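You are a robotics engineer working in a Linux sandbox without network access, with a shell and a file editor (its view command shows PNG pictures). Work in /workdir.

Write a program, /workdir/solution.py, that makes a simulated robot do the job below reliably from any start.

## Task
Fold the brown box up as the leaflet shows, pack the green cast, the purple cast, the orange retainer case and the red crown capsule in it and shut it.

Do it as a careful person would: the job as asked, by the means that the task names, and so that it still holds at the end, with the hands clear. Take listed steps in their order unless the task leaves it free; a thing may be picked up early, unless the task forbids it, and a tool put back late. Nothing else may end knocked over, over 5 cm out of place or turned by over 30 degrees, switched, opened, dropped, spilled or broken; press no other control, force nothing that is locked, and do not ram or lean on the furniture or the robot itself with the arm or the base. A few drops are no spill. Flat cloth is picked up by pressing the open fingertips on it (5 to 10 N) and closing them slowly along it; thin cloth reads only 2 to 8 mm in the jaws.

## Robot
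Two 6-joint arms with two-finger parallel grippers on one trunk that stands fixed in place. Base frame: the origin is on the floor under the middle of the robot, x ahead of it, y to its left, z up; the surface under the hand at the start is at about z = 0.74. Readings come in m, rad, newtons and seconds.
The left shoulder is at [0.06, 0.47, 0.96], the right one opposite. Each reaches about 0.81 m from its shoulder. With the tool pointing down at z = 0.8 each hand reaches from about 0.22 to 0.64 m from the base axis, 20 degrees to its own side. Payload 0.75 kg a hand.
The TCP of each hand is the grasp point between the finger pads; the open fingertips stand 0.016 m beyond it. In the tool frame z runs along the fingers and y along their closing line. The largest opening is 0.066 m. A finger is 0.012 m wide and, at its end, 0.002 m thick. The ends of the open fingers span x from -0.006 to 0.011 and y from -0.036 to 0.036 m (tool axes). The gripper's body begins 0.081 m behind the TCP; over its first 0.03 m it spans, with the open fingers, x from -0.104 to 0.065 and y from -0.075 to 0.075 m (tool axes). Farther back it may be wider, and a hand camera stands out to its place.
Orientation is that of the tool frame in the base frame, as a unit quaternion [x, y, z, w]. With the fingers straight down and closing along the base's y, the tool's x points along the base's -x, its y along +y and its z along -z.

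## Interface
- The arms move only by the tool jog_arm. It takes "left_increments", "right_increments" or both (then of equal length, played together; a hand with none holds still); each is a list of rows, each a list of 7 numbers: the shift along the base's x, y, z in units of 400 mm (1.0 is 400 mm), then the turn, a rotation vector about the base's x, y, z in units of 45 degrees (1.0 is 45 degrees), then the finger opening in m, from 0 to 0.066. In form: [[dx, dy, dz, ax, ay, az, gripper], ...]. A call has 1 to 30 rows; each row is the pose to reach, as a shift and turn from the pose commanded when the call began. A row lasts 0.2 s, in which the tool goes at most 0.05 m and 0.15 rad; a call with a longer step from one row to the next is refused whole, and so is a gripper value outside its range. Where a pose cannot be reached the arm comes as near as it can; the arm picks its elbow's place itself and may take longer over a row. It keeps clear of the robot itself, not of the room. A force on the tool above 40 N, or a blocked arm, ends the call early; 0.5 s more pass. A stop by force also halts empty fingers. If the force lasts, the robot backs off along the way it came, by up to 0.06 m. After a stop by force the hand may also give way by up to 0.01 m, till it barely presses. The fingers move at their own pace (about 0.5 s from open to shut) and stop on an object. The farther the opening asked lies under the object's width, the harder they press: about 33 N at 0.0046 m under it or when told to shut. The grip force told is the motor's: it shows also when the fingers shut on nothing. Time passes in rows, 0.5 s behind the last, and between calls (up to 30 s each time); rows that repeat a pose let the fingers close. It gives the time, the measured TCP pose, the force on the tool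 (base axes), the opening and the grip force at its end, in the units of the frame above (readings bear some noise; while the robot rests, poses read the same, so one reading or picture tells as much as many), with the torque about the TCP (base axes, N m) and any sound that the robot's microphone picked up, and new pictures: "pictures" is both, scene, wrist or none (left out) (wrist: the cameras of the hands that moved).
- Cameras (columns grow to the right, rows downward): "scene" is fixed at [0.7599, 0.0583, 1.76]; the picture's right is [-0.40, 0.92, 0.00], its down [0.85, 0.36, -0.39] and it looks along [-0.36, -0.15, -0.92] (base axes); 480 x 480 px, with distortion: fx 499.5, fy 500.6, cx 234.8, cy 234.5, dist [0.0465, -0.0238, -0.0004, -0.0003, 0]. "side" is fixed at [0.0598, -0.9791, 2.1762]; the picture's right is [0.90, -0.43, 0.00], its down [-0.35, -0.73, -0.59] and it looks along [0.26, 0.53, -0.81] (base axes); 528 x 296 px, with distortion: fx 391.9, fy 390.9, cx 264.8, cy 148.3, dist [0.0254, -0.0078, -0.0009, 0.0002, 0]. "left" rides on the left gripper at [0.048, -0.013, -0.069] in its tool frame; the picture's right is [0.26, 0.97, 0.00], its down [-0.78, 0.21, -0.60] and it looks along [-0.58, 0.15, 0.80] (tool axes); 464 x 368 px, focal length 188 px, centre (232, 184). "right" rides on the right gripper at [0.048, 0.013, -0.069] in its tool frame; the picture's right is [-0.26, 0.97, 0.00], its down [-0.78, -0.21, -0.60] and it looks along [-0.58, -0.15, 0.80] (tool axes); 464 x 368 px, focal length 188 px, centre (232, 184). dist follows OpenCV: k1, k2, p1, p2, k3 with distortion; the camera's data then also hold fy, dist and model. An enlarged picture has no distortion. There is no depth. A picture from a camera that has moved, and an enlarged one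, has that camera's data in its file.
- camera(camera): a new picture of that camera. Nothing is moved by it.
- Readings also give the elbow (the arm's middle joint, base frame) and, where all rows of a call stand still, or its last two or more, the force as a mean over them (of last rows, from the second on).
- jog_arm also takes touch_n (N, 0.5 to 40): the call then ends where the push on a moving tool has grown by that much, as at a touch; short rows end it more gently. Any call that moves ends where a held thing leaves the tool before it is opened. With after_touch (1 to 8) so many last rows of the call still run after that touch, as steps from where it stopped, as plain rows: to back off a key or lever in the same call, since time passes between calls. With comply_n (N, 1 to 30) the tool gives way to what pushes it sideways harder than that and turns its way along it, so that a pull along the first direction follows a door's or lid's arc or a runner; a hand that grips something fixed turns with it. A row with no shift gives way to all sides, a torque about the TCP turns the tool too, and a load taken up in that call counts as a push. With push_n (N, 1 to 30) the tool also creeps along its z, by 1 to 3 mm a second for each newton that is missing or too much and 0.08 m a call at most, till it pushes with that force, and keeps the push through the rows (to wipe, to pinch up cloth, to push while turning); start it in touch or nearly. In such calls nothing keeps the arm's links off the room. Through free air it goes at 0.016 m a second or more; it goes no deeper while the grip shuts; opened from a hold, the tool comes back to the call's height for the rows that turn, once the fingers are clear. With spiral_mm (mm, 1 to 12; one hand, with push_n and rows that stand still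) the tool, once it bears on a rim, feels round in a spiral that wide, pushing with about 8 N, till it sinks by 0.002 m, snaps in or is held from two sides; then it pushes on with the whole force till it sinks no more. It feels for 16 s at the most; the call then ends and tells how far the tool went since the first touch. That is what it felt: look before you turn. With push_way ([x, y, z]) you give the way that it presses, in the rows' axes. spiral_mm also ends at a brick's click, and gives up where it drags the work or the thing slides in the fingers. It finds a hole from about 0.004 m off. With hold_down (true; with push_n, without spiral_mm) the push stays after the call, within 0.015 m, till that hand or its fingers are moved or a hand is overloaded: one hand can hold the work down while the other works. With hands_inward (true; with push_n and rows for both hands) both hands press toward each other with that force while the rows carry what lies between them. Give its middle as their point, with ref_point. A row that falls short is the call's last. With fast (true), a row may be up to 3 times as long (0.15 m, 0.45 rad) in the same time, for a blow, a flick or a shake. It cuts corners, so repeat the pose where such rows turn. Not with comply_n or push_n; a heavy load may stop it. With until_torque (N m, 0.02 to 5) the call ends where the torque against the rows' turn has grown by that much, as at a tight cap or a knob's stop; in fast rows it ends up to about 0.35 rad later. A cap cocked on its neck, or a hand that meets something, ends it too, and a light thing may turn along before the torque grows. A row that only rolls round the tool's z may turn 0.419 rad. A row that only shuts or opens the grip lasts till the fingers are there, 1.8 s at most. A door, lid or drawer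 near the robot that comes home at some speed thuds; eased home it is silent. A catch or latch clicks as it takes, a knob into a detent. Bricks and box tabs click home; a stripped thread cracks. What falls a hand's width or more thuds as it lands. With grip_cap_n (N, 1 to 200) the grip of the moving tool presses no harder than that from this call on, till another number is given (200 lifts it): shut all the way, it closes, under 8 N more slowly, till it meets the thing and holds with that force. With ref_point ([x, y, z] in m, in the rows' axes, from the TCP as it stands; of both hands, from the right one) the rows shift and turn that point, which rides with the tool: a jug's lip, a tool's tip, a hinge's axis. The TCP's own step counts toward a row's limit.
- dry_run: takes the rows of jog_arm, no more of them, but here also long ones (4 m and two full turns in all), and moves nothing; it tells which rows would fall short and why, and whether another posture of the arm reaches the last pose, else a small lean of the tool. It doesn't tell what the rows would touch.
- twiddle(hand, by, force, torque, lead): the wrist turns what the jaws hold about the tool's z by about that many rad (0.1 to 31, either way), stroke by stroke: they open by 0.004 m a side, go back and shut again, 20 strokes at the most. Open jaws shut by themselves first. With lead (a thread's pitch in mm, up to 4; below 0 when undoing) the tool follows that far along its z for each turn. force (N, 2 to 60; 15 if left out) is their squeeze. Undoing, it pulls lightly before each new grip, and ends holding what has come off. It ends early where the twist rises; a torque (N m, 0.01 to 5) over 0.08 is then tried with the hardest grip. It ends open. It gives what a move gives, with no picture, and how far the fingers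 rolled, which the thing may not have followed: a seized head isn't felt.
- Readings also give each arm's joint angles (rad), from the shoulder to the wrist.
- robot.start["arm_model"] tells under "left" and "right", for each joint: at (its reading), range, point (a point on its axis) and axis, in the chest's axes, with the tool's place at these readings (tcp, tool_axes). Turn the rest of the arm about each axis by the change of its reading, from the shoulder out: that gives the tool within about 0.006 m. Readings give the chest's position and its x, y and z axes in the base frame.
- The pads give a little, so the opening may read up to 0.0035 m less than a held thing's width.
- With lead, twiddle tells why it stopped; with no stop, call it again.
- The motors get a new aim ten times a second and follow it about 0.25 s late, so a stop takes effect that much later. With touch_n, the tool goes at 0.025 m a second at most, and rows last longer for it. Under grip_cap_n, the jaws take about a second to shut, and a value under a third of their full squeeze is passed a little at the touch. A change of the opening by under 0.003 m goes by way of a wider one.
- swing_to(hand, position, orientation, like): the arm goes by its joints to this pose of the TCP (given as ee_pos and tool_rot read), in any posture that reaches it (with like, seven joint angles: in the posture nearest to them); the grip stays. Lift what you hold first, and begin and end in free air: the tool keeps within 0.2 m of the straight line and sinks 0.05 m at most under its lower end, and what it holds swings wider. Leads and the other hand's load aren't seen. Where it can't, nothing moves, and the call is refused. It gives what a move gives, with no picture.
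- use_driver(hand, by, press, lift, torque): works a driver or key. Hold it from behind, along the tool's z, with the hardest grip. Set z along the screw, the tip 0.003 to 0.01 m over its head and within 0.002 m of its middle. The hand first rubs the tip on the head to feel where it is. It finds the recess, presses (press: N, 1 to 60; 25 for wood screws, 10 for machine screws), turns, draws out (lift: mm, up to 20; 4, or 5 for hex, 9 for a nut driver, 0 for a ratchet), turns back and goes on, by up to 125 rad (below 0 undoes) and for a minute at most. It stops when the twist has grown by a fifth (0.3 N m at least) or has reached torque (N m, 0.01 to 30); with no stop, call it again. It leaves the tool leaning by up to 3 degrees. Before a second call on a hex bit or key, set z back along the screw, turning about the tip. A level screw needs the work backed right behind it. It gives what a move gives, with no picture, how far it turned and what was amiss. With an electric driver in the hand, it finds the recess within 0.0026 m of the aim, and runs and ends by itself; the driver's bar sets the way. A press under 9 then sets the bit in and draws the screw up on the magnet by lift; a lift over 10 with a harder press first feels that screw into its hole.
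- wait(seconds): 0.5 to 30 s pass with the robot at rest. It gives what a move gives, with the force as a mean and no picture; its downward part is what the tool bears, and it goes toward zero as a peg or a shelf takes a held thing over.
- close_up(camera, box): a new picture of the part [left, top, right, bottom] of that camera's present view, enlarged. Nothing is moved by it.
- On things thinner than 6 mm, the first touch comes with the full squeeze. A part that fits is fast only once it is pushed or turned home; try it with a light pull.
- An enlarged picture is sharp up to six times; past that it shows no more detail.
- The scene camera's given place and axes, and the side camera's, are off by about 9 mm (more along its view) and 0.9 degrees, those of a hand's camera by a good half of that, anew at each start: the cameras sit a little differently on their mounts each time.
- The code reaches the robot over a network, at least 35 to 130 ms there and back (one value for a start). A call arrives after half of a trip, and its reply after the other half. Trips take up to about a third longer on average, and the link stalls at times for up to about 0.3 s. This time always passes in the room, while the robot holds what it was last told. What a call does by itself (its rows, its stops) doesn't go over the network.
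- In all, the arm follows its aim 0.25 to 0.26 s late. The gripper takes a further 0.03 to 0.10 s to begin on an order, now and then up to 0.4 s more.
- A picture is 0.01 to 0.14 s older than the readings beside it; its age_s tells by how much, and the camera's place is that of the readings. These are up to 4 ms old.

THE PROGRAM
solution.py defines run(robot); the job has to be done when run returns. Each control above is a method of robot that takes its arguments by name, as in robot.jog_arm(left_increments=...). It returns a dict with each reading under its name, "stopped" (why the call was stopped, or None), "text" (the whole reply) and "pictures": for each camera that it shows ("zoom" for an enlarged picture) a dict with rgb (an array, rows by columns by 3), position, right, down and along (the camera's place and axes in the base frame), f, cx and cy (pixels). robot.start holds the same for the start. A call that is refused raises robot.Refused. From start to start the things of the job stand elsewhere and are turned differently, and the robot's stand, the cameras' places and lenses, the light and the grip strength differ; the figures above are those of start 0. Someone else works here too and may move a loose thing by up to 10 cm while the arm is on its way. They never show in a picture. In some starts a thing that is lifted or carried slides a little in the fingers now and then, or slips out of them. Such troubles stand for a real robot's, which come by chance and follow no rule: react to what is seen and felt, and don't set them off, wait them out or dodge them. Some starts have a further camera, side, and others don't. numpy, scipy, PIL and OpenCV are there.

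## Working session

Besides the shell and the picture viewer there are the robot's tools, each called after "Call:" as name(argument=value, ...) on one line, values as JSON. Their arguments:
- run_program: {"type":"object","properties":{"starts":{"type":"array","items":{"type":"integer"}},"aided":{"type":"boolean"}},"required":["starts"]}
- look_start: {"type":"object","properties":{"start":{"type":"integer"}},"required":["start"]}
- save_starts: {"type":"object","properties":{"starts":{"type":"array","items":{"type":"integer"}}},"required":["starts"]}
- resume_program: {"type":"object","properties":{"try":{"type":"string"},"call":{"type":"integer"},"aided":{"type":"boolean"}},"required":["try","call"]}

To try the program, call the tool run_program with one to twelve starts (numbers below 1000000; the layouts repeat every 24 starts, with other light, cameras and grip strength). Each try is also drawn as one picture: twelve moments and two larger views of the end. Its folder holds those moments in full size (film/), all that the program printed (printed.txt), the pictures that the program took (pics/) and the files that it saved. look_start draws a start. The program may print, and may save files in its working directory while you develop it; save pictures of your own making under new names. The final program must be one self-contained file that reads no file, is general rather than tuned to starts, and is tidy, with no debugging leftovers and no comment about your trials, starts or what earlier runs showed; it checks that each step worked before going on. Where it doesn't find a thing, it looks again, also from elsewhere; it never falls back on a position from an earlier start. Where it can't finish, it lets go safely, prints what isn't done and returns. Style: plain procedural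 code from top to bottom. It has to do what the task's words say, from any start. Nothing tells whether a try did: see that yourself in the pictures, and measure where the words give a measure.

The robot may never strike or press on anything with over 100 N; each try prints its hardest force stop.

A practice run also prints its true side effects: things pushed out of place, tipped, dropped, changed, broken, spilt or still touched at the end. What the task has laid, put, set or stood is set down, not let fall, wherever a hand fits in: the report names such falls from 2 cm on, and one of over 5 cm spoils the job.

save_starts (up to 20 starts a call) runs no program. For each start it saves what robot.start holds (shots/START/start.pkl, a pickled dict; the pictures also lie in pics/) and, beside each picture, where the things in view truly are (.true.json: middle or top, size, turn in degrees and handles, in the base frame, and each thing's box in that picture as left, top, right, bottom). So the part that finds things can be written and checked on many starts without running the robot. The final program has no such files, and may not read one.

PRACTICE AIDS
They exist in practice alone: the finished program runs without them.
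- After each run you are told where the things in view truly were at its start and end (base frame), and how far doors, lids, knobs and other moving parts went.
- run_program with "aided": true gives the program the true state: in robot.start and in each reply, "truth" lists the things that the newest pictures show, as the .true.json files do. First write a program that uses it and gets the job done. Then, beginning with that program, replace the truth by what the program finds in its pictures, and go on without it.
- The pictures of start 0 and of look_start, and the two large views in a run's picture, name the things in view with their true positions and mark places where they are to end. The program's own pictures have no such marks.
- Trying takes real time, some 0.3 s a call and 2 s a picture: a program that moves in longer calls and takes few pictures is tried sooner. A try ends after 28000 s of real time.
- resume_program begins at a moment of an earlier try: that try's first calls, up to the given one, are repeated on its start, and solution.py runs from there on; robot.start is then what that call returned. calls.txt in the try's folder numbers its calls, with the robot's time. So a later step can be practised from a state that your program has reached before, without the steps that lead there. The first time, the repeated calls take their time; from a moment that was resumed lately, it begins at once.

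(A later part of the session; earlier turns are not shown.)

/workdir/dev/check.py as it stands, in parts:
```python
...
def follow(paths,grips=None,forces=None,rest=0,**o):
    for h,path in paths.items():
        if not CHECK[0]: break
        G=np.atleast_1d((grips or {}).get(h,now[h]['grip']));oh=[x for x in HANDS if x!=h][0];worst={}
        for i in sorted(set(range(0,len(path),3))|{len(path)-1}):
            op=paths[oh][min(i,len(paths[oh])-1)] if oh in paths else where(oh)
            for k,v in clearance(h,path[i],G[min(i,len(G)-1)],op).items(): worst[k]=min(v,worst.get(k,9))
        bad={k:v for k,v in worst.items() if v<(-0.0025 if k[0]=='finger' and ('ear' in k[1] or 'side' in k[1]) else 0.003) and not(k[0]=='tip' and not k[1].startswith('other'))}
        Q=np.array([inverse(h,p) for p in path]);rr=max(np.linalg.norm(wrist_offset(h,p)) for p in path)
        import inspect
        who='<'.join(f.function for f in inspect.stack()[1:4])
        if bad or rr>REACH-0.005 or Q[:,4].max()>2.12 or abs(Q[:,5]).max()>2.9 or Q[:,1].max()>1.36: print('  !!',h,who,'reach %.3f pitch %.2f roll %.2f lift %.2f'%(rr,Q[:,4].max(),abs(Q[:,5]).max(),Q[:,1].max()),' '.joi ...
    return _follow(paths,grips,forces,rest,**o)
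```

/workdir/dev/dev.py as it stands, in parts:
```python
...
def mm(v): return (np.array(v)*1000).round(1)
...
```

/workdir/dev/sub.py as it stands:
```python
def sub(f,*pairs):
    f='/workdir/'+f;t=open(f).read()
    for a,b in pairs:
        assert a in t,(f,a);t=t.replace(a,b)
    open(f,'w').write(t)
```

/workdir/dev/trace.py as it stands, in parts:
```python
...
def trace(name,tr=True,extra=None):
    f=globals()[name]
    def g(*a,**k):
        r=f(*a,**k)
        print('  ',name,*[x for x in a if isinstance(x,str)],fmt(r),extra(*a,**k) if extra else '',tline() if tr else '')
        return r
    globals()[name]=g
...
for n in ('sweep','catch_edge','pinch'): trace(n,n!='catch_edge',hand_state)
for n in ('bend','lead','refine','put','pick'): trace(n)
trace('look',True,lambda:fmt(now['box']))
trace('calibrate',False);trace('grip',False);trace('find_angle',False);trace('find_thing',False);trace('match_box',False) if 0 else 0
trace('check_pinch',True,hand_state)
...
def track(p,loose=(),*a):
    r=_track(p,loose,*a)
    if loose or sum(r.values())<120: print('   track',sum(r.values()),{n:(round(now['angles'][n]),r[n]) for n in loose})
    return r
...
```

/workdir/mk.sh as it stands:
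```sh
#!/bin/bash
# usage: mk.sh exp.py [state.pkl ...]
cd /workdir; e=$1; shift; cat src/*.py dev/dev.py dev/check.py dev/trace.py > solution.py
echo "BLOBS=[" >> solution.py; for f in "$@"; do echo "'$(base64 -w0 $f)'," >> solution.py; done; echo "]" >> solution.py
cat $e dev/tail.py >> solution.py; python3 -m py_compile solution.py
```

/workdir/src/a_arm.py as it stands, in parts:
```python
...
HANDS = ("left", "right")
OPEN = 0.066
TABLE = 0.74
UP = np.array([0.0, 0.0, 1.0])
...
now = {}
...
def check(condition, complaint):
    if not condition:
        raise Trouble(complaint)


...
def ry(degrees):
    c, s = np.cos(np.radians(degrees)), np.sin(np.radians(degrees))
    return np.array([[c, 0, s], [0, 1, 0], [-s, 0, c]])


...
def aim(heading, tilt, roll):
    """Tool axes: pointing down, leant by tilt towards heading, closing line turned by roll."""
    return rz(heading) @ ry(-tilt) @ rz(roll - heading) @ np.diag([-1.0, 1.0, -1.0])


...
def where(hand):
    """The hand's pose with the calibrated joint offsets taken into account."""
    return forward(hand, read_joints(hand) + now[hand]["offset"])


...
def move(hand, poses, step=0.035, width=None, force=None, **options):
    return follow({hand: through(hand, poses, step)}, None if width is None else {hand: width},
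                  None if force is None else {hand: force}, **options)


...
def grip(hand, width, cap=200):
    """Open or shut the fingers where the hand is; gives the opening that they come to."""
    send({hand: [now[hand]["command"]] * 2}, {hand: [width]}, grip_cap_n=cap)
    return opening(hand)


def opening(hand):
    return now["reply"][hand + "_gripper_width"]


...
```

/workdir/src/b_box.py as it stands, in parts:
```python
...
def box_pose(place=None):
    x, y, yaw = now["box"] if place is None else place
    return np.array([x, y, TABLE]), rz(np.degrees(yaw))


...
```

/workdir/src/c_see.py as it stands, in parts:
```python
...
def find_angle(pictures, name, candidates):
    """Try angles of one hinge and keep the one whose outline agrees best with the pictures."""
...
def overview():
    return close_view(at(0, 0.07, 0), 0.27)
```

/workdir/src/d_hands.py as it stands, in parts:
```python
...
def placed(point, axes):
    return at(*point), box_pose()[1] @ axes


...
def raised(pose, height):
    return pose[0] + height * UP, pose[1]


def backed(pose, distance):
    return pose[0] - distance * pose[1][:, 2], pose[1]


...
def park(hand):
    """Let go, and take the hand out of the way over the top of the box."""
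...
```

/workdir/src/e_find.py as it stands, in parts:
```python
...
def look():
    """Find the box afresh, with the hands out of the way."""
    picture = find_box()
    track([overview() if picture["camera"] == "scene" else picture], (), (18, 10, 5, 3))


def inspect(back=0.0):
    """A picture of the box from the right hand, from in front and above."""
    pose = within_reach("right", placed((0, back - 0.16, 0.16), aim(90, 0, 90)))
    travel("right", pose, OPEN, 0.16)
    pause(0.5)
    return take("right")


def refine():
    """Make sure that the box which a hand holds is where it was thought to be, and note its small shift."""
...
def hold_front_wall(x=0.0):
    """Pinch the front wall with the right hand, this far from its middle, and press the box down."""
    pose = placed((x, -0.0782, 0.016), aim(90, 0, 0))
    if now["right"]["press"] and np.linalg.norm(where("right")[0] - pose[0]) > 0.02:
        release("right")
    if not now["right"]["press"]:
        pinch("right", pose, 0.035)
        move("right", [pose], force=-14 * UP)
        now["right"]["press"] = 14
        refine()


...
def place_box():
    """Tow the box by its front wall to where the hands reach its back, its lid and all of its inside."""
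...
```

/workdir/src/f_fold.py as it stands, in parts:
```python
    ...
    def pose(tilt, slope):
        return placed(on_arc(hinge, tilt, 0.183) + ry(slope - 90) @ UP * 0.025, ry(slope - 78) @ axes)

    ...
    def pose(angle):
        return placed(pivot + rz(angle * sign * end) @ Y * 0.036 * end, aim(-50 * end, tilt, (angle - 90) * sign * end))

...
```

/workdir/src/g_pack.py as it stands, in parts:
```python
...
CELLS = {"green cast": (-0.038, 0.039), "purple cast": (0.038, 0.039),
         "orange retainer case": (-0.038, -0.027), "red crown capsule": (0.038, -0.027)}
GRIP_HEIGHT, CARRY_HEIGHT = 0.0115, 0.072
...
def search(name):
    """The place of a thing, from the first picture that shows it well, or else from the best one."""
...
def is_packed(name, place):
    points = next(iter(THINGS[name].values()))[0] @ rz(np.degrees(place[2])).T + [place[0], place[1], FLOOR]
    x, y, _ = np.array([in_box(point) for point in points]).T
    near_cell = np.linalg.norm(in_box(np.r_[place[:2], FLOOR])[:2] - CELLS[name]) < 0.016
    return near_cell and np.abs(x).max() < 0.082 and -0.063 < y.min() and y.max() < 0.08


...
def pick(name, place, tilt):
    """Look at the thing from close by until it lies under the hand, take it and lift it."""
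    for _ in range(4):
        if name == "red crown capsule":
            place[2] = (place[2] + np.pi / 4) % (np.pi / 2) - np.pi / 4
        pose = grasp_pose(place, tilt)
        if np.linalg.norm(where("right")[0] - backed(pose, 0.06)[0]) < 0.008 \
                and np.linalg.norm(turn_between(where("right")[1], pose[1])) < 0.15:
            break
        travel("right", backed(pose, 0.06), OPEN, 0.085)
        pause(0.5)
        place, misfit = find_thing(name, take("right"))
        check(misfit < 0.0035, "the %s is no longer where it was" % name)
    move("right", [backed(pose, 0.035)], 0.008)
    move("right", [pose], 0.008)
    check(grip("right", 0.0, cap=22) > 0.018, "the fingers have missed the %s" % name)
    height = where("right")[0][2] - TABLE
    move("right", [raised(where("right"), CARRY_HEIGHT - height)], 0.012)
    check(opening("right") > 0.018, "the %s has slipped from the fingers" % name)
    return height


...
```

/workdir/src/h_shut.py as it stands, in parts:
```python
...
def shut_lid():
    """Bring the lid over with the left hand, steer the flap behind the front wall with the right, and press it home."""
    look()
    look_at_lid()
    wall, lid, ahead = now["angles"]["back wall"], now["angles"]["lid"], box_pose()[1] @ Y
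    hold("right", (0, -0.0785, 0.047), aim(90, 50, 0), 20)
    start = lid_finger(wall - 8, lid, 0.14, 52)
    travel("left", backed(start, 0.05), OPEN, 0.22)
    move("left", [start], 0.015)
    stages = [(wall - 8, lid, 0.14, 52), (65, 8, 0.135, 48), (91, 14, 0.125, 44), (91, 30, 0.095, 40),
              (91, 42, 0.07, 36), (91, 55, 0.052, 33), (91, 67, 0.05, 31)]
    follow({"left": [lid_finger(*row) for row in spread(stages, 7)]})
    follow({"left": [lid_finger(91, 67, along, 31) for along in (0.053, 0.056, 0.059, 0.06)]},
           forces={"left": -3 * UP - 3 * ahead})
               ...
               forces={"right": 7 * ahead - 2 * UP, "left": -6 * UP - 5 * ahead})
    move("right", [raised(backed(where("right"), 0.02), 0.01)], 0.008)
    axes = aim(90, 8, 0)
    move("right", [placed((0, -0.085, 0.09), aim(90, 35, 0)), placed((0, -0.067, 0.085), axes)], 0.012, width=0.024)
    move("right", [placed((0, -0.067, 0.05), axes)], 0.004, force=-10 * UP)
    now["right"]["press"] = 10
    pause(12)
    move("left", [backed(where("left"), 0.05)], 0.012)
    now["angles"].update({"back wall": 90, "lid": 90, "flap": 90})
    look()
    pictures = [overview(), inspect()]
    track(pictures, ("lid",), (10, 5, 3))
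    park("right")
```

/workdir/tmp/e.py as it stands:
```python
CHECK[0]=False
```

```bash
cd /workdir && PYTHONPATH=dev python3 - <<'EOF'
from sub import sub
sub('src/e_find.py',('''    pose = placed((x, -0.0782, 0.016), aim(90, 0, 0))
''','''    pose = placed((x, -0.0782, 0.016), ry(220 * x) @ aim(90, 0, 0))
'''))
sub('dev/check.py',("and not(k[0]=='tip' and not k[1].startswith('other'))}","and not(k[0]=='tip' and not k[1].startswith('other')) and not(k[0]=='finger' and v>-0.002 and k[1] in('front wall','wall top','inner wall','lid','flap'))}"),("abs(Q[:,5]).max()>2.9 ","abs(Q[:,5]).max()>2.96 "))
EOF
./mk.sh tmp/e.py && for e in 0.305; do echo EDGE $e; python3 dev/fake.py $e | grep '!!\|Try' | cut -c1-220; done
```

```text
EDGE 0.305
  !! left pinch<g<fold_wing reach 0.485 pitch 1.01 roll 0.20 lift 0.82 finger/far wing 2
  !! left fold_wing<do<do reach 0.515 pitch 1.16 roll 2.45 lift 0.83 rail/flap -1 finger/far wing 2
  !! left fold_wing<do<do reach 0.503 pitch 1.05 roll 2.08 lift 0.75 rail/flap 3
  !! left fold_wing<do<do reach 0.436 pitch 1.31 roll 2.70 lift 0.64 rail/flap 0
  !! left fold_wing<do<do reach 0.436 pitch 1.28 roll 2.64 lift 0.62 rail/flap 2
```

```bash
cd /workdir && PYTHONPATH=dev python3 - <<'EOF'
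from sub import sub
s=open('src/g_pack.py').read()
a=s.index('    height = where("right")[0][2] - TABLE')
s=s[:a]+'''    return where("right")


def carry(name, poses, step, force=None):
    move("right", poses, step, force=force)
    check(opening("right") > 0.018, "the %s has slipped from the fingers" % name)


def over(pose):
    return raised(pose, TABLE + CARRY_HEIGHT - pose[0][2])


def set_down(name, pose):
    carry(name, [over(pose), raised(pose, 0.012)], 0.01)
    carry(name, [raised(pose, -0.001)], 0.004, -4 * UP)
    grip("right", min(OPEN, opening("right") + 0.012))
    move("right", [backed(where("right"), 0.09)], 0.012)
    grip("right", OPEN)


def pack(name):
    """Bring a thing to its cell; if the box is gone meanwhile, put the thing back."""
    look()
    place_box()
    place = search(name)
    if is_packed(name, place):
        return
    tilt = 10 + max(0, now["box"][0] - 0.385) * 280
    source = pick(name, place, tilt)
    cell = (*CELLS[name], source[0][2] - TABLE), aim(90, tilt, 90)
    try:
        carry(name, [over(source)], 0.012)
        carry(name, [over(placed(*cell))], 0.02)
        refine()
        set_down(name, placed(*cell))
    except Trouble:
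        if opening("right") > 0.018:
            set_down(name, source)
        raise
    check(is_packed(name, search(name)), "the %s does not lie in its place" % name)
'''
open('src/g_pack.py','w').write(s)
sub('src/g_pack.py',('take it and lift it."""','and take it; gives the hand\'s pose."""'))
sub('src/h_shut.py',('''    now["angles"].update({"back wall": 90, "lid": 90, "flap": 90})
    look()
    pictures = [overview(), inspect()]
    track(pictures, ("lid",), (10, 5, 3))
    park("right")
''','''    now["angles"].update({"back wall": 90, "lid": 90, "flap": 90})
    for hand in HANDS:
        park(hand)
    pictures = [overview(), inspect()]
    track(pictures, (), (10, 5, 3))
    shut = find_angle(pictures, "lid", np.arange(40, 96, 3)) > 82 and find_angle(pictures, "flap", np.arange(45, 96, 5)) > 70
    if not shut:
        now["angles"].update({"back wall": 52, "lid": 48, "flap": 65})
    check(shut, "the lid does not stay shut")
'''),
('''    wall, lid, ahead = now["angles"]["back wall"], now["angles"]["lid"], box_pose()[1] @ Y
''','''    wall, lid, ahead = now["angles"]["back wall"], min(8, now["angles"]["lid"]), box_pose()[1] @ Y
'''))
sub('dev/trace.py',("('bend','lead','refine','put','pick')","('bend','lead','refine','set_down','pick')"),
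("trace('calibrate',False);","trace('calibrate',False,lambda *a:str([(np.degrees(now[h]['mount'][3:]).round(1).tolist(),mm(now[h]['mount'][:3]).round().tolist()) for h in HANDS]));"))
EOF
./mk.sh tmp/e.py && python3 dev/fake.py 0.2 | grep '!!\|Try\|Error' | cut -c1-220
```

```text
  !! left pinch<g<fold_wing reach 0.485 pitch 1.01 roll 0.20 lift 0.82 finger/far wing 2
  !! left fold_wing<do<do reach 0.515 pitch 1.16 roll 2.45 lift 0.83 rail/flap -1 finger/far wing 2
  !! left fold_wing<do<do reach 0.503 pitch 1.05 roll 2.08 lift 0.75 rail/flap 3
  !! left fold_wing<do<do reach 0.436 pitch 1.31 roll 2.70 lift 0.64 rail/flap 0
  !! left fold_wing<do<do reach 0.436 pitch 1.28 roll 2.64 lift 0.62 rail/flap 2
```

Call:
run_program(starts=[0,5,12,17,22,2,7,14], aided=true)

```text
start 0: the program ran to its end; ended at 372 s after 194 calls; force stops 4, the hardest at 46 N; side effects: none; picture: runs/042_start0/film.png
truly, at the start (base frame, m): brown box middle [0.437, 0.029, 0.741], turned 0.0 degrees; green cast middle [0.442, -0.235, 0.758], turned -87.0 degrees; brown box inside top [0.437, 0.031, 0.743], turned 0.0 degrees; purple cast middle [0.549, -0.313, 0.758], turned -87.0 degrees; orange retainer case middle [0.545, -0.227, 0.757], turned -87.0 degrees; red crown capsule middle [0.449, -0.323, 0.755], turned -87.0 degrees; brown box left side middle [0.323, 0.029, 0.741], turned to 0.0 degrees (shut 90.0, open 0.0); brown box left back ear middle [0.324, 0.133, 0.741], turned to 0.0 degrees (shut 90.0, open 0.0); brown box back wall middle [0.438, 0.133, 0.741], turned to -0.0 degrees (shut 90.0, open 0.0); dispatch tray middle [0.496, -0.274, 0.746], turned -87.0 degrees; brown box left front ear middle [0.323, -0.078, 0.741], turned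 to -0.0 degrees (shut 90.0, open 0.0); brown box front wall middle [0.437, -0.075, 0.741], turned to -0.0 degrees (shut 90.0, open 0.0); brown box inner wall middle [0.437, -0.127, 0.741], turned to 0.0 degrees (shut 90.0, open 0.0); brown box wall top middle [0.437, -0.101, 0.741], turned to -0.0 degrees (shut 90.0, open 0.0); brown box left lid wing middle [0.334, 0.235, 0.741], turned to 0.0 degrees (shut 90.0, open 0.0); brown box lid middle [0.438, 0.232, 0.741], turned to 0.0 degrees (shut 90.0, open 0.0)
truly, at the end (base frame, m): brown box middle [0.371, 0.038, 0.741], turned -26.0 degrees; green cast middle [0.442, -0.235, 0.758], turned -87.0 degrees; brown box inside top [0.372, 0.039, 0.743], turned -26.0 degrees; purple cast middle [0.549, -0.313, 0.758], turned -87.0 degrees; orange retainer case middle [0.545, -0.227, 0.757], turned -87.0 degrees; red crown capsule middle [0.449, -0.323, 0.755], turned -87.0 degrees; teal t-shirt middle [0.436, -0.55, 0.785], its own corners (two of the hem, then the upper outer ends) [[0.48, -0.414, 0.746], [0.454, -0.55, 0.745], [0.359, -0.464, 0.747], [0.515, -0.48, 0.745]], the middle of its top edge [0.427, -0.69, 0.753], 13% lying open; brown box left lid wing middle [0.367, 0.269, 0.742], turned to 0.3 degrees (shut 90.0, open 0.0); folded teal t-shirt middle [0.502, 0.503, 0.769], turned -89.0 degrees; folded teal t-shirt middle [0.507, 0.507, 0.749], turned -91.0 degrees; brown box left back ear middle [0.314, 0.181, 0.742], turned to 0.2 degrees (shut 90.0, open 0.0); brown box lid flap middle [0.501, 0.306, 0.742], turned to 0.3 degrees (shut 90.0, open 0.0); dispatch tray middle [0.496, -0.274, 0.746], turned -87.0 degrees; brown box lid middle [0.46, 0.22, 0.742], turned to -0.0 degrees (shut 90.0, open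 0.0); grey laundry basket middle [0.565, -0.55, 0.765], turned -90.0 degrees; brown box inner wall middle [0.303, -0.102, 0.742], turned to -0.0 degrees (shut 90.0, open 0.0)
truly, parts that move: brown box left side turns from 90 (shut) to 0 (open) degrees: 0 at the start, -0.1 to 0.1 on the way, 0 at the end; brown box left back ear turns from 90 (shut) to 0 (open) degrees: 0 at the start, 0 to 0.2 on the way, 0.2 at the end; brown box back wall turns from 90 (shut) to 0 (open) degrees: -0 at the start, -0.1 to 0.1 on the way, 0 at the end; brown box left front ear turns from 90 (shut) to 0 (open) degrees: -0 at the start, -0 to 0.1 on the way, 0 at the end; brown box front wall turns from 90 (shut) to 0 (open) degrees: -0 at the start, -0.1 to 0.1 on the way, 0 at the end; brown box inner wall turns from 90 (shut) to 0 (open) degrees: 0 at the start, 0 to 0 on the way, -0 at the end; brown box wall top turns from 90 (shut) to 0 (open) degrees: -0 at the start, -0 to 0.9 on the way, 0.8 at the end; brown box left lid wing turns from 90 (shut) to 0 (open) degrees: 0 at the start, 0 to 0.3 on the way, 0.3 at the end

start 5: the program ran to its end; ended at 329 s after 169 calls; force stops 1, the hardest at 40 N; side effects: none; picture: runs/042_start5/film.png
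truly, at the start (base frame, m): brown box middle [0.394, 0.043, 0.741], turned -17.0 degrees; green cast middle [0.462, -0.225, 0.758], turned -93.0 degrees; brown box inside top [0.394, 0.045, 0.743], turned -17.0 degrees; purple cast middle [0.559, -0.314, 0.758], turned -93.0 degrees; orange retainer case middle [0.565, -0.228, 0.757], turned -93.0 degrees; red crown capsule middle [0.459, -0.314, 0.755], turned -93.0 degrees; brown box left side middle [0.285, 0.076, 0.741], turned to 0.0 degrees (shut 90.0, open 0.0); dispatch tray middle [0.511, -0.269, 0.746], turned -93.0 degrees; brown box front wall middle [0.364, -0.057, 0.741], turned to -0.0 degrees (shut 90.0, open 0.0); brown box left front ear middle [0.254, -0.026, 0.741], turned to -0.0 degrees (shut 90.0, open 0.0); brown box wall top middle [0.357, -0.082, 0.741], turned to -0.0 degrees (shut 90.0, open 0.0); brown box back wall middle [0.424, 0.143, 0.741], turned to -0.0 degrees (shut 90.0, open 0.0); brown box left back ear middle [0.315, 0.175, 0.741], turned to 0.0 degrees (shut 90.0, open 0.0); brown box inner wall middle [0.349, -0.106, 0.741], turned to 0.0 degrees (shut 90.0, open 0.0); brown box right side middle [0.503, 0.01, 0.741], turned to 0.0 degrees (shut 90.0, open 0.0); brown box right front ear middle [0.472, -0.092, 0.741], turned to -0.0 degrees (shut 90.0, open 0.0)
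truly, at the end (base frame, m): brown box middle [0.376, 0.04, 0.741], turned -25.0 degrees; green cast middle [0.462, -0.225, 0.758], turned -93.0 degrees; brown box inside top [0.377, 0.042, 0.743], turned -25.0 degrees; purple cast middle [0.559, -0.314, 0.758], turned -93.0 degrees; orange retainer case middle [0.565, -0.228, 0.757], turned -93.0 degrees; red crown capsule middle [0.459, -0.314, 0.755], turned -93.0 degrees; teal t-shirt middle [0.436, -0.55, 0.785], its own corners (two of the hem, then the upper outer ends) [[0.48, -0.414, 0.746], [0.455, -0.55, 0.745], [0.359, -0.464, 0.747], [0.515, -0.48, 0.745]], the middle of its top edge [0.427, -0.689, 0.753], 13% lying open; brown box left lid wing middle [0.371, 0.271, 0.742], turned to 0.3 degrees (shut 90.0, open 0.0); folded teal t-shirt middle [0.501, 0.503, 0.769], turned -89.0 degrees; folded teal t-shirt middle [0.507, 0.507, 0.749], turned -91.0 degrees; brown box left back ear middle [0.318, 0.183, 0.742], turned to 0.0 degrees (shut 90.0, open 0.0); brown box lid flap middle [0.505, 0.309, 0.742], turned to 0.3 degrees (shut 90.0, open 0.0); brown box lid middle [0.464, 0.224, 0.741], turned to -0.0 degrees (shut 90.0, open 0.0); dispatch tray middle [0.511, -0.269, 0.746], turned -93.0 degrees; grey laundry basket middle [0.565, -0.55, 0.765], turned -90.0 degrees; brown box back wall middle [0.421, 0.134, 0.741], turned to 0.0 degrees (shut 90.0, open 0.0)
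truly, parts that move: brown box left side turns from 90 (shut) to 0 (open) degrees: 0 at the start, 0 to 0.1 on the way, 0.1 at the end; brown box front wall turns from 90 (shut) to 0 (open) degrees: -0 at the start, -0.1 to 0.2 on the way, 0.2 at the end; brown box left front ear turns from 90 (shut) to 0 (open) degrees: -0 at the start, -0 to -0 on the way, 0 at the end; brown box wall top turns from 90 (shut) to 0 (open) degrees: -0 at the start, -0 to 0.8 on the way, 0.7 at the end; brown box back wall turns from 90 (shut) to 0 (open) degrees: -0 at the start, -0.2 to 0.1 on the way, 0 at the end; brown box left back ear turns from 90 (shut) to 0 (open) degrees: 0 at the start, 0 to 0 on the way, 0 at the end; brown box inner wall turns from 90 (shut) to 0 (open) degrees: 0 at the start, 0 to 0 on the way, -0 at the end; brown box right side turns from 90 (shut) to 0 (open) degrees: 0 at the start, 0 to 0 on the way, 0 at the end

start 12: the program ran to its end; ended at 656 s after 308 calls; force stops 0; side effects: none; picture: runs/042_start12/film.png
truly, at the start (base frame, m): brown box middle [0.402, 0.047, 0.741], turned 21.0 degrees; green cast middle [0.362, -0.224, 0.758], turned -96.0 degrees; brown box inside top [0.401, 0.048, 0.743], turned 21.0 degrees; purple cast middle [0.454, -0.319, 0.758], turned -96.0 degrees; orange retainer case middle [0.465, -0.233, 0.757], turned -96.0 degrees; red crown capsule middle [0.354, -0.312, 0.755], turned -96.0 degrees; brown box left side middle [0.296, 0.006, 0.741], turned to 0.0 degrees (shut 90.0, open 0.0); brown box back wall middle [0.364, 0.144, 0.741], turned to -0.0 degrees (shut 90.0, open 0.0); brown box left back ear middle [0.258, 0.102, 0.741], turned to 0.0 degrees (shut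 90.0, open 0.0); brown box front wall middle [0.44, -0.05, 0.741], turned to -0.0 degrees (shut 90.0, open 0.0); dispatch tray middle [0.409, -0.271, 0.746], turned -96.0 degrees; brown box left front ear middle [0.334, -0.094, 0.741], turned to -0.0 degrees (shut 90.0, open 0.0); teal t-shirt middle [0.386, -0.55, 0.785], its own corners (two of the hem, then the upper outer ends) [[0.43, -0.414, 0.746], [0.405, -0.55, 0.745], [0.309, -0.464, 0.747], [0.465, -0.48, 0.745]], the middle of its top edge [0.377, -0.689, 0.753], 13% lying open; brown box wall top middle [0.449, -0.075, 0.741], turned to -0.0 degrees (shut 90.0, open 0.0); brown box right side middle [0.509, 0.088, 0.741], turned to 0.0 degrees (shut 90.0, open 0.0); brown box inner wall middle [0.458, -0.098, 0.741], turned to 0.0 degrees (shut 90.0, open 0.0)
truly, at the end (base frame, m): brown box middle [0.367, 0.044, 0.741], turned -26.0 degrees; green cast middle [0.362, -0.224, 0.758], turned -96.0 degrees; brown box inside top [0.368, 0.045, 0.743], turned -26.0 degrees; purple cast middle [0.454, -0.319, 0.758], turned -96.0 degrees; orange retainer case middle [0.465, -0.233, 0.757], turned -96.0 degrees; red crown capsule middle [0.354, -0.312, 0.755], turned -96.0 degrees; teal t-shirt middle [0.386, -0.55, 0.785], its own corners (two of the hem, then the upper outer ends) [[0.43, -0.414, 0.746], [0.405, -0.55, 0.745], [0.309, -0.464, 0.747], [0.465, -0.48, 0.745]], the middle of its top edge [0.377, -0.689, 0.753], 13% lying open; folded teal t-shirt middle [0.451, 0.503, 0.769], turned -89.0 degrees; brown box left lid wing middle [0.364, 0.275, 0.742], turned to 0.4 degrees (shut 90.0, open 0.0); folded teal t-shirt middle [0.457, 0.507, 0.749], turned -91.0 degrees; dispatch tray middle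 [0.409, -0.271, 0.746], turned -96.0 degrees; brown box left back ear middle [0.31, 0.187, 0.742], turned to 0.2 degrees (shut 90.0, open 0.0); brown box lid flap middle [0.498, 0.312, 0.742], turned to 0.3 degrees (shut 90.0, open 0.0); brown box lid middle [0.456, 0.227, 0.742], turned to -0.1 degrees (shut 90.0, open 0.0); grey laundry basket middle [0.515, -0.55, 0.765], turned -90.0 degrees; brown box back wall middle [0.413, 0.138, 0.742], turned to 0.1 degrees (shut 90.0, open 0.0)
truly, parts that move: brown box left side turns from 90 (shut) to 0 (open) degrees: 0 at the start, 0 to 0.2 on the way, 0.2 at the end; brown box back wall turns from 90 (shut) to 0 (open) degrees: -0 at the start, -0.1 to 0.2 on the way, 0.1 at the end; brown box left back ear turns from 90 (shut) to 0 (open) degrees: 0 at the start, 0 to 0.2 on the way, 0.2 at the end; brown box front wall turns from 90 (shut) to 0 (open) degrees: -0 at the start, -0.1 to 0.1 on the way, -0 at the end; brown box left front ear turns from 90 (shut) to 0 (open) degrees: -0 at the start, -0 to 0.1 on the way, 0 at the end; brown box wall top turns from 90 (shut) to 0 (open) degrees: -0 at the start, -0 to 1.1 on the way, 0.8 at the end; brown box right side turns from 90 (shut) to 0 (open) degrees: 0 at the start, 0 to 0.2 on the way, 0.2 at the end; brown box inner wall turns from 90 (shut) to 0 (open) degrees: 0 at the start, 0 to 0 on the way, -0 at the end

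start 17: the program ran to its end; ended at 332 s after 165 calls; force stops 0; side effects: none; picture: runs/042_start17/film.png
truly, at the start (base frame, m): brown box middle [0.288, -0.053, 0.741], turned -8.0 degrees; green cast middle [0.269, -0.291, 0.758], turned -90.0 degrees; brown box inside top [0.289, -0.051, 0.743], turned -8.0 degrees; purple cast middle [0.371, -0.375, 0.758], turned -90.0 degrees; orange retainer case middle [0.372, -0.289, 0.757], turned -90.0 degrees; red crown capsule middle [0.271, -0.38, 0.755], turned -90.0 degrees; brown box back wall middle [0.303, 0.051, 0.741], turned to -0.0 degrees (shut 90.0, open 0.0); brown box front wall middle [0.274, -0.156, 0.741], turned to -0.0 degrees (shut 90.0, open 0.0); brown box left side middle [0.175, -0.037, 0.741], turned to 0.0 degrees (shut 90.0, open 0.0); brown box right side middle [0.401, -0.068, 0.741], turned to 0.0 degrees (shut 90.0, open 0.0); dispatch tray middle [0.321, -0.333, 0.746], turned -90.0 degrees; brown box wall top middle [0.271, -0.182, 0.741], turned to -0.0 degrees (shut 90.0, open 0.0); brown box left back ear middle [0.19, 0.065, 0.741], turned to 0.0 degrees (shut 90.0, open 0.0); brown box left front ear middle [0.161, -0.143, 0.741], turned to -0.0 degrees (shut 90.0, open 0.0); brown box inner wall middle [0.267, -0.207, 0.741], turned to 0.0 degrees (shut 90.0, open 0.0); brown box right back ear middle [0.415, 0.034, 0.741], turned to 0.0 degrees (shut 90.0, open 0.0)
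truly, at the end (base frame, m): brown box middle [0.372, 0.044, 0.741], turned -25.0 degrees; green cast middle [0.269, -0.291, 0.758], turned -90.0 degrees; brown box inside top [0.373, 0.046, 0.743], turned -25.0 degrees; purple cast middle [0.371, -0.375, 0.758], turned -90.0 degrees; orange retainer case middle [0.372, -0.289, 0.757], turned -90.0 degrees; red crown capsule middle [0.271, -0.38, 0.755], turned -90.0 degrees; dispatch tray middle [0.321, -0.333, 0.746], turned -90.0 degrees; folded teal t-shirt middle [0.411, 0.495, 0.769], turned -85.0 degrees; teal t-shirt middle [0.336, -0.6, 0.785], its own corners (two of the hem, then the upper outer ends) [[0.38, -0.464, 0.746], [0.355, -0.6, 0.745], [0.259, -0.514, 0.747], [0.415, -0.53, 0.745]], the middle of its top edge [0.327, -0.739, 0.753], 13% lying open; folded teal t-shirt middle [0.414, 0.504, 0.749], turned -87.0 degrees; brown box left lid wing middle [0.366, 0.275, 0.742], turned to 0.2 degrees (shut 90.0, open 0.0); brown box left back ear middle [0.313, 0.186, 0.742], turned to 0.0 degrees (shut 90.0, open 0.0); brown box lid flap middle [0.499, 0.313, 0.742], turned to 0.2 degrees (shut 90.0, open 0.0); grey laundry basket middle [0.465, -0.6, 0.765], turned -90.0 degrees; brown box lid middle [0.459, 0.228, 0.742], turned to -0.1 degrees (shut 90.0, open 0.0); brown box back wall middle [0.417, 0.138, 0.742], turned to 0.1 degrees (shut 90.0, open 0.0)
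truly, parts that move: brown box back wall turns from 90 (shut) to 0 (open) degrees: -0 at the start, -0.2 to 0.2 on the way, 0.1 at the end; brown box front wall turns from 90 (shut) to 0 (open) degrees: -0 at the start, -0.1 to 0.1 on the way, 0.1 at the end; brown box left side turns from 90 (shut) to 0 (open) degrees: 0 at the start, 0 to 0.1 on the way, 0.1 at the end; brown box right side turns from 90 (shut) to 0 (open) degrees: 0 at the start, 0 to 0.1 on the way, -0 at the end; brown box wall top turns from 90 (shut) to 0 (open) degrees: -0 at the start, -0 to 1.1 on the way, 0.9 at the end; brown box left back ear turns from 90 (shut) to 0 (open) degrees: 0 at the start, 0 to 0 on the way, 0 at the end; brown box left front ear turns from 90 (shut) to 0 (open) degrees: -0 at the start, -0 to 0.1 on the way, 0.1 at the end; brown box inner wall turns from 90 (shut) to 0 (open) degrees: 0 at the start, 0 to 0 on the way, -0 at the end

start 22: the program ran to its end; ended at 369 s after 183 calls; force stops 0; side effects: none; picture: runs/042_start22/film.png
truly, at the start (base frame, m): brown box middle [0.439, 0.025, 0.741], turned -6.0 degrees; green cast middle [0.446, -0.232, 0.758], turned -91.0 degrees; brown box inside top [0.439, 0.027, 0.743], turned -6.0 degrees; purple cast middle [0.547, -0.317, 0.758], turned -91.0 degrees; orange retainer case middle [0.549, -0.231, 0.757], turned -91.0 degrees; red crown capsule middle [0.447, -0.321, 0.755], turned -91.0 degrees; brown box left side middle [0.326, 0.036, 0.741], turned to 0.0 degrees (shut 90.0, open 0.0); brown box left back ear middle [0.336, 0.14, 0.741], turned to 0.0 degrees (shut 90.0, open 0.0); brown box left front ear middle [0.315, -0.07, 0.741], turned to -0.0 degrees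 (shut 90.0, open 0.0); brown box back wall middle [0.449, 0.129, 0.741], turned to -0.0 degrees (shut 90.0, open 0.0); brown box front wall middle [0.429, -0.078, 0.741], turned to -0.0 degrees (shut 90.0, open 0.0); teal t-shirt middle [0.486, -0.55, 0.785], its own corners (two of the hem, then the upper outer ends) [[0.53, -0.414, 0.746], [0.504, -0.55, 0.745], [0.409, -0.464, 0.747], [0.565, -0.48, 0.745]], the middle of its top edge [0.477, -0.69, 0.753], 13% lying open; brown box wall top middle [0.427, -0.104, 0.741], turned to -0.0 degrees (shut 90.0, open 0.0); dispatch tray middle [0.497, -0.274, 0.746], turned -91.0 degrees; brown box inner wall middle [0.424, -0.129, 0.741], turned to 0.0 degrees (shut 90.0, open 0.0); brown box right side middle [0.553, 0.014, 0.741], turned to 0.0 degrees (shut 90.0, open 0.0)
truly, at the end (base frame, m): brown box middle [0.419, 0.043, 0.741], turned -25.0 degrees; green cast middle [0.446, -0.232, 0.758], turned -91.0 degrees; brown box inside top [0.419, 0.045, 0.743], turned -25.0 degrees; purple cast middle [0.547, -0.317, 0.758], turned -91.0 degrees; orange retainer case middle [0.549, -0.231, 0.757], turned -91.0 degrees; red crown capsule middle [0.447, -0.321, 0.755], turned -91.0 degrees; teal t-shirt middle [0.486, -0.55, 0.785], its own corners (two of the hem, then the upper outer ends) [[0.53, -0.414, 0.746], [0.504, -0.55, 0.745], [0.409, -0.464, 0.747], [0.565, -0.48, 0.745]], the middle of its top edge [0.477, -0.69, 0.753], 13% lying open; brown box left lid wing middle [0.412, 0.274, 0.742], turned to 0.2 degrees (shut 90.0, open 0.0); brown box left back ear middle [0.36, 0.185, 0.742], turned to 0.0 degrees (shut 90.0, open 0.0); folded teal t-shirt middle [0.552, 0.502, 0.769], turned -89.0 degrees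; dispatch tray middle [0.497, -0.274, 0.746], turned -91.0 degrees; folded teal t-shirt middle [0.557, 0.507, 0.749], turned -91.0 degrees; brown box lid flap middle [0.545, 0.313, 0.742], turned to 0.3 degrees (shut 90.0, open 0.0); brown box lid middle [0.505, 0.227, 0.742], turned to -0.1 degrees (shut 90.0, open 0.0); brown box inner wall middle [0.353, -0.098, 0.742], turned to -0.0 degrees (shut 90.0, open 0.0); brown box left side middle [0.315, 0.091, 0.742], turned to 0.0 degrees (shut 90.0, open 0.0)
truly, parts that move: brown box left side turns from 90 (shut) to 0 (open) degrees: 0 at the start, 0 to 0.1 on the way, 0 at the end; brown box left back ear turns from 90 (shut) to 0 (open) degrees: 0 at the start, 0 to 0 on the way, 0 at the end; brown box left front ear turns from 90 (shut) to 0 (open) degrees: -0 at the start, -0 to 0.1 on the way, 0.1 at the end; brown box back wall turns from 90 (shut) to 0 (open) degrees: -0 at the start, -0.1 to 0.1 on the way, 0.1 at the end; brown box front wall turns from 90 (shut) to 0 (open) degrees: -0 at the start, -0.1 to 0.1 on the way, 0 at the end; brown box wall top turns from 90 (shut) to 0 (open) degrees: -0 at the start, -0 to 0.7 on the way, 0.6 at the end; brown box inner wall turns from 90 (shut) to 0 (open) degrees: 0 at the start, 0 to 0 on the way, -0 at the end; brown box right side turns from 90 (shut) to 0 (open) degrees: 0 at the start, 0 to 0 on the way, -0 at the end

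start 2: the program ran to its end; ended at 427 s after 216 calls; force stops 0; side effects: none; picture: runs/042_start2/film.png
truly, at the start (base frame, m): brown box middle [0.468, 0.043, 0.741], turned 1.0 degrees; green cast middle [0.374, -0.24, 0.758], turned -89.0 degrees; brown box inside top [0.468, 0.045, 0.743], turned 1.0 degrees; purple cast middle [0.477, -0.322, 0.758], turned -89.0 degrees; orange retainer case middle [0.477, -0.236, 0.757], turned -89.0 degrees; red crown capsule middle [0.377, -0.329, 0.755], turned -89.0 degrees; brown box left side middle [0.354, 0.04, 0.741], turned to 0.0 degrees (shut 90.0, open 0.0); brown box left back ear middle [0.351, 0.144, 0.741], turned to 0.0 degrees (shut 90.0, open 0.0); brown box left front ear middle [0.357, -0.067, 0.741], turned to -0.0 degrees (shut 90.0, open 0.0); brown box back wall middle [0.465, 0.147, 0.741], turned to -0.0 degrees (shut 90.0, open 0.0); dispatch tray middle [0.426, -0.281, 0.746], turned -89.0 degrees; brown box front wall middle [0.47, -0.061, 0.741], turned to -0.0 degrees (shut 90.0, open 0.0); brown box left lid wing middle [0.358, 0.246, 0.741], turned to 0.0 degrees (shut 90.0, open 0.0); brown box wall top middle [0.471, -0.087, 0.741], turned to -0.0 degrees (shut 90.0, open 0.0); brown box lid middle [0.463, 0.246, 0.741], turned to 0.0 degrees (shut 90.0, open 0.0); brown box inner wall middle [0.472, -0.113, 0.741], turned to 0.0 degrees (shut 90.0, open 0.0)
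truly, at the end (base frame, m): brown box middle [0.378, 0.044, 0.742], turned -25.0 degrees; green cast middle [0.374, -0.24, 0.758], turned -89.0 degrees; brown box inside top [0.379, 0.046, 0.743], turned -25.0 degrees; purple cast middle [0.477, -0.322, 0.758], turned -89.0 degrees; orange retainer case middle [0.477, -0.236, 0.757], turned -89.0 degrees; red crown capsule middle [0.377, -0.329, 0.755], turned -89.0 degrees; teal t-shirt middle [0.436, -0.55, 0.785], its own corners (two of the hem, then the upper outer ends) [[0.48, -0.414, 0.746], [0.455, -0.55, 0.745], [0.359, -0.464, 0.747], [0.515, -0.48, 0.745]], the middle of its top edge [0.427, -0.689, 0.753], 13% lying open; brown box left lid wing middle [0.371, 0.275, 0.742], turned to 0.6 degrees (shut 90.0, open 0.0); dispatch tray middle [0.426, -0.281, 0.746], turned -89.0 degrees; folded teal t-shirt middle [0.501, 0.503, 0.769], turned -89.0 degrees; folded teal t-shirt middle [0.507, 0.507, 0.749], turned -91.0 degrees; brown box left back ear middle [0.319, 0.186, 0.742], turned to 0.0 degrees (shut 90.0, open 0.0); brown box lid flap middle [0.504, 0.314, 0.742], turned to 0.3 degrees (shut 90.0, open 0.0); brown box lid middle [0.464, 0.228, 0.742], turned to -0.1 degrees (shut 90.0, open 0.0); grey laundry basket middle [0.565, -0.55, 0.765], turned -90.0 degrees; brown box back wall middle [0.422, 0.139, 0.742], turned to 0.1 degrees (shut 90.0, open 0.0)
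truly, parts that move: brown box left side turns from 90 (shut) to 0 (open) degrees: 0 at the start, 0 to 0.1 on the way, 0.1 at the end; brown box left back ear turns from 90 (shut) to 0 (open) degrees: 0 at the start, 0 to 0 on the way, 0 at the end; brown box left front ear turns from 90 (shut) to 0 (open) degrees: -0 at the start, -0.1 to 0.2 on the way, 0.1 at the end; brown box back wall turns from 90 (shut) to 0 (open) degrees: -0 at the start, -0.1 to 0.1 on the way, 0.1 at the end; brown box front wall turns from 90 (shut) to 0 (open) degrees: -0 at the start, -0.1 to 0.1 on the way, 0 at the end; brown box left lid wing turns from 90 (shut) to 0 (open) degrees: 0 at the start, 0 to 0.7 on the way, 0.6 at the end; brown box wall top turns from 90 (shut) to 0 (open) degrees: -0 at the start, -0 to 1.1 on the way, 0.9 at the end; brown box lid turns from 90 (shut) to 0 (open) degrees: 0 at the start, -0.1 to 0.1 on the way, -0.1 at the end

start 7: the program ran to its end; ended at 382 s after 200 calls; force stops 0; side effects: none; picture: runs/042_start7/film.png
truly, at the start (base frame, m): brown box middle [0.434, 0.003, 0.741], turned -1.0 degrees; green cast middle [0.404, -0.223, 0.758], turned -93.0 degrees; brown box inside top [0.434, 0.004, 0.743], turned -1.0 degrees; purple cast middle [0.502, -0.312, 0.758], turned -93.0 degrees; orange retainer case middle [0.508, -0.226, 0.757], turned -93.0 degrees; red crown capsule middle [0.402, -0.312, 0.755], turned -93.0 degrees; teal t-shirt middle [0.436, -0.55, 0.785], its own corners (two of the hem, then the upper outer ends) [[0.48, -0.414, 0.746], [0.454, -0.55, 0.745], [0.359, -0.464, 0.747], [0.515, -0.48, 0.745]], the middle of its top edge [0.427, -0.69, 0.753], 13% lying open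; brown box left back ear middle [0.322, 0.109, 0.741], turned to 0.0 degrees (shut 90.0, open 0.0); brown box left side middle [0.319, 0.005, 0.741], turned to 0.0 degrees (shut 90.0, open 0.0); brown box back wall middle [0.436, 0.107, 0.741], turned to -0.0 degrees (shut 90.0, open 0.0); brown box left lid wing middle [0.334, 0.211, 0.741], turned to 0.0 degrees (shut 90.0, open 0.0); brown box lid middle [0.438, 0.206, 0.741], turned to 0.0 degrees (shut 90.0, open 0.0); brown box left front ear middle [0.317, -0.102, 0.741], turned to -0.0 degrees (shut 90.0, open 0.0); brown box front wall middle [0.431, -0.102, 0.741], turned to -0.0 degrees (shut 90.0, open 0.0); dispatch tray middle [0.454, -0.267, 0.746], turned -93.0 degrees; grey laundry basket middle [0.565, -0.55, 0.765], turned -90.0 degrees
truly, at the end (base frame, m): brown box middle [0.377, 0.042, 0.741], turned -24.0 degrees; green cast middle [0.404, -0.223, 0.758], turned -93.0 degrees; brown box inside top [0.378, 0.043, 0.743], turned -24.0 degrees; purple cast middle [0.502, -0.312, 0.758], turned -93.0 degrees; orange retainer case middle [0.508, -0.226, 0.757], turned -93.0 degrees; red crown capsule middle [0.402, -0.312, 0.755], turned -93.0 degrees; teal t-shirt middle [0.436, -0.55, 0.785], its own corners (two of the hem, then the upper outer ends) [[0.48, -0.414, 0.746], [0.454, -0.55, 0.745], [0.359, -0.464, 0.747], [0.515, -0.48, 0.745]], the middle of its top edge [0.427, -0.69, 0.753], 13% lying open; brown box left lid wing middle [0.367, 0.272, 0.742], turned to 0.2 degrees (shut 90.0, open 0.0); folded teal t-shirt middle [0.502, 0.503, 0.769], turned -89.0 degrees; folded teal t-shirt middle [0.507, 0.507, 0.749], turned -91.0 degrees; dispatch tray middle [0.454, -0.267, 0.746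], turned -93.0 degrees; brown box left back ear middle [0.316, 0.183, 0.742], turned to 0.0 degrees (shut 90.0, open 0.0); brown box lid flap middle [0.5, 0.313, 0.742], turned to 0.3 degrees (shut 90.0, open 0.0); brown box lid middle [0.461, 0.227, 0.742], turned to -0.1 degrees (shut 90.0, open 0.0); grey laundry basket middle [0.565, -0.55, 0.765], turned -90.0 degrees; brown box back wall middle [0.42, 0.137, 0.742], turned to 0.0 degrees (shut 90.0, open 0.0)
truly, parts that move: brown box left back ear turns from 90 (shut) to 0 (open) degrees: 0 at the start, 0 to 0 on the way, 0 at the end; brown box left side turns from 90 (shut) to 0 (open) degrees: 0 at the start, 0 to 0.1 on the way, 0.1 at the end; brown box back wall turns from 90 (shut) to 0 (open) degrees: -0 at the start, -0.1 to 0.1 on the way, 0 at the end; brown box left lid wing turns from 90 (shut) to 0 (open) degrees: 0 at the start, 0 to 0.3 on the way, 0.2 at the end; brown box lid turns from 90 (shut) to 0 (open) degrees: 0 at the start, -0.1 to 0.1 on the way, -0.1 at the end; brown box left front ear turns from 90 (shut) to 0 (open) degrees: -0 at the start, -0 to 0.1 on the way, 0 at the end; brown box front wall turns from 90 (shut) to 0 (open) degrees: -0 at the start, -0.1 to 0.1 on the way, 0.1 at the end; brown box lid flap turns from 90 (shut) to 0 (open) degrees: 0 at the start, 0 to 0.3 on the way, 0.3 at the end

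start 14: the program ran to its end; ended at 355 s after 184 calls; force stops 0; side effects: none; picture: runs/042_start14/film.png
truly, at the start (base frame, m): brown box middle [0.398, 0.01, 0.741], turned 17.0 degrees; green cast middle [0.364, -0.231, 0.758], turned -88.0 degrees; brown box inside top [0.397, 0.012, 0.743], turned 17.0 degrees; purple cast middle [0.469, -0.311, 0.758], turned -88.0 degrees; orange retainer case middle [0.467, -0.225, 0.757], turned -88.0 degrees; red crown capsule middle [0.369, -0.32, 0.755], turned -88.0 degrees; brown box left side middle [0.288, -0.022, 0.741], turned to 0.0 degrees (shut 90.0, open 0.0); brown box left back ear middle [0.259, 0.077, 0.741], turned to 0.0 degrees (shut 90.0, open 0.0); brown box left front ear middle [0.319, -0.124, 0.741], turned to -0.0 degrees (shut 90.0, open 0.0); brown box back wall middle [0.368, 0.11, 0.741], turned to -0.0 degrees (shut 90.0, open 0.0); brown box front wall middle [0.427, -0.089, 0.741], turned to -0.0 degrees (shut 90.0, open 0.0); brown box wall top middle [0.435, -0.114, 0.741], turned to -0.0 degrees (shut 90.0, open 0.0); brown box left lid wing middle [0.239, 0.179, 0.741], turned to 0.0 degrees (shut 90.0, open 0.0); brown box inner wall middle [0.442, -0.139, 0.741], turned to 0.0 degrees (shut 90.0, open 0.0); brown box lid middle [0.34, 0.205, 0.741], turned to -0.0 degrees (shut 90.0, open 0.0); brown box right side middle [0.507, 0.043, 0.741], turned to 0.0 degrees (shut 90.0, open 0.0)
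truly, at the end (base frame, m): brown box middle [0.371, 0.048, 0.741], turned -25.0 degrees; green cast middle [0.364, -0.231, 0.758], turned -88.0 degrees; brown box inside top [0.372, 0.05, 0.743], turned -25.0 degrees; purple cast middle [0.469, -0.311, 0.758], turned -88.0 degrees; orange retainer case middle [0.467, -0.225, 0.757], turned -88.0 degrees; red crown capsule middle [0.369, -0.32, 0.755], turned -88.0 degrees; teal t-shirt middle [0.436, -0.55, 0.785], its own corners (two of the hem, then the upper outer ends) [[0.48, -0.414, 0.746], [0.455, -0.55, 0.745], [0.359, -0.464, 0.747], [0.515, -0.48, 0.745]], the middle of its top edge [0.427, -0.689, 0.753], 13% lying open; brown box left lid wing middle [0.362, 0.279, 0.742], turned to 0.4 degrees (shut 90.0, open 0.0); dispatch tray middle [0.417, -0.271, 0.746], turned -88.0 degrees; folded teal t-shirt middle [0.501, 0.503, 0.769], turned -89.0 degrees; folded teal t-shirt middle [0.507, 0.507, 0.749], turned -91.0 degrees; brown box left back ear middle [0.31, 0.19, 0.742], turned to 0.0 degrees (shut 90.0, open 0.0); brown box lid flap middle [0.495, 0.319, 0.742], turned to 0.3 degrees (shut 90.0, open 0.0); brown box lid middle [0.455, 0.233, 0.742], turned to -0.0 degrees (shut 90.0, open 0.0); grey laundry basket middle [0.565, -0.55, 0.765], turned -90.0 degrees; brown box back wall middle [0.414, 0.143, 0.742], turned to 0.0 degrees (shut 90.0, open 0.0)
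truly, parts that move: brown box left side turns from 90 (shut) to 0 (open) degrees: 0 at the start, 0 to 0.1 on the way, 0.1 at the end; brown box left back ear turns from 90 (shut) to 0 (open) degrees: 0 at the start, 0 to 0 on the way, 0 at the end; brown box left front ear turns from 90 (shut) to 0 (open) degrees: -0 at the start, -0 to 0.1 on the way, 0.1 at the end; brown box back wall turns from 90 (shut) to 0 (open) degrees: -0 at the start, -0.2 to 0.1 on the way, 0 at the end; brown box front wall turns from 90 (shut) to 0 (open) degrees: -0 at the start, -0.1 to -0 on the way, 0 at the end; brown box wall top turns from 90 (shut) to 0 (open) degrees: -0 at the start, -0 to 0.8 on the way, 0.7 at the end; brown box left lid wing turns from 90 (shut) to 0 (open) degrees: 0 at the start, 0 to 0.4 on the way, 0.4 at the end; brown box inner wall turns from 90 (shut) to 0 (open) degrees: 0 at the start, 0 to 0 on the way, -0 at the end
```

```bash
cd /workdir; for s in 0 5 12 17 22 2 7 14; do echo "== $s"; grep -h "calibrate\|Trying to find" runs/042_start$s/log.txt | sed 's/(.*) \[(/[(/' | cut -c1-150; done; sed -n 5,24p runs/042_start7/log.txt | cut -c1-160;  sed -n 5,24p runs/042_start0/log.txt | cut -c1-160
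```

```text
== 0
   calibrate [([-0.3, -0.1, -0.5], [4.0, -3.0, -4.0]), ([0.0, -0.6, 0.2], [6.0, 5.0, -1.0])] 
== 5
   calibrate [([-0.0, -0.3, -0.7], [-1.0, -3.0, -4.0]), ([0.0, 0.3, 0.4], [4.0, -1.0, -5.0])] 
== 12
   calibrate [([-0.6, -0.0, -0.0], [-10.0, 1.0, 3.0]), ([0.2, -0.2, 0.2], [0.0, -3.0, 4.0])] 
== 17
   calibrate [([-0.1, -0.2, 0.0], [-10.0, -2.0, 14.0]), ([-0.8, -0.2, -0.2], [-0.0, 1.0, -5.0])] 
== 22
   calibrate [([-0.1, -0.1, -0.3], [-1.0, 0.0, 0.0]), ([-0.1, -0.7, -0.2], [-6.0, 5.0, 3.0])] 
== 2
   calibrate [([0.2, 0.1, 0.1], [3.0, 3.0, -0.0]), ([-0.6, 0.1, -0.2], [2.0, -2.0, -8.0])] 
== 7
   calibrate [([-0.3, 0.2, 0.1], [3.0, 0.0, 1.0]), ([0.5, -0.2, 0.3], [3.0, -0.0, 0.0])] 
== 14
   calibrate [([-0.5, -0.2, -0.3], [4.0, -3.0, -4.0]), ([-0.2, -0.3, 0.2], [-1.0, -6.0, -1.0])] 
## crease the sides
   look  (401.4 32.1 -274.0) d(5 1 -0.3)
   look  (388.6 38.1 -355.8) d(4 1 0.4)
   look  (382.5 41.7 -389.3) d(5 1 0.3)
   refine   d(4 1 0.3)
   grip left 56.6  
   grip left 56.2  
   sweep left (46 215.8) w0.4 d(3 -0 0.3)
Trying to crease the sides: the left hand has no hold of the card.
   look  (379.3 39.9 -391.1) d(5 1 0.4)
   refine   d(4 1 0.4)
   grip left 56.2  
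   grip left 55.9  
   sweep left (46 217.5) w0.0 d(3 0 0.4)
Trying to crease the sides: the left hand has no hold of the card.
   look  (377.0 38.5 -390.6) d(5 2 0.4)
   refine   d(5 1 0.4)
   grip left 55.9  
   grip left 55.9  
   sweep left (47 217.6) w0.0 d(3 0 0.4)
## crease the sides
   look  (395.7 33.8 -318.5) d(5 0 0.2)
   look  (377.6 44.4 -426.9) d(5 -0 -0.5)
   >> stopped in row 5 (right hand): the force on the tool passed its limit at 40 N (the readings are from after the stop); the commanded pose is now the measur
   refine   d(5 0 -0.5)
   >> stopped in row 2 (left hand): the force on the tool passed its limit at 45 N (the readings are from after the stop); the commanded pose is now the measure
   grip left 57.0  
   grip left 0.4  
   sweep left (39 203.7) w0.4 d(10 -3 -0.5)
Trying to crease the sides: the left hand has no hold of the card.
   look  (381.4 40.9 -435.7) d(5 0 -0.0)
   >> stopped in row 5 (right hand): the force on the tool passed its limit at 40 N (the readings are from after the stop); the commanded pose is now the measur
   refine   d(5 -0 -0.0)
   >> stopped in row 1 (left hand): the force on the tool passed its limit at 46 N (the readings are from after the stop); the commanded pose is now the measure
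   grip left 61.9  
   grip left 0.0  
   sweep left (40 202.8) w0.0 d(9 -2 -0.0)
Trying to crease the sides: the left hand has no hold of the card.
   look  (383.7 39.1 -441.5) d(5 -0 0.3)
   look  (375.3 44.1 -447.1) d(5 -0 -0.4)
```

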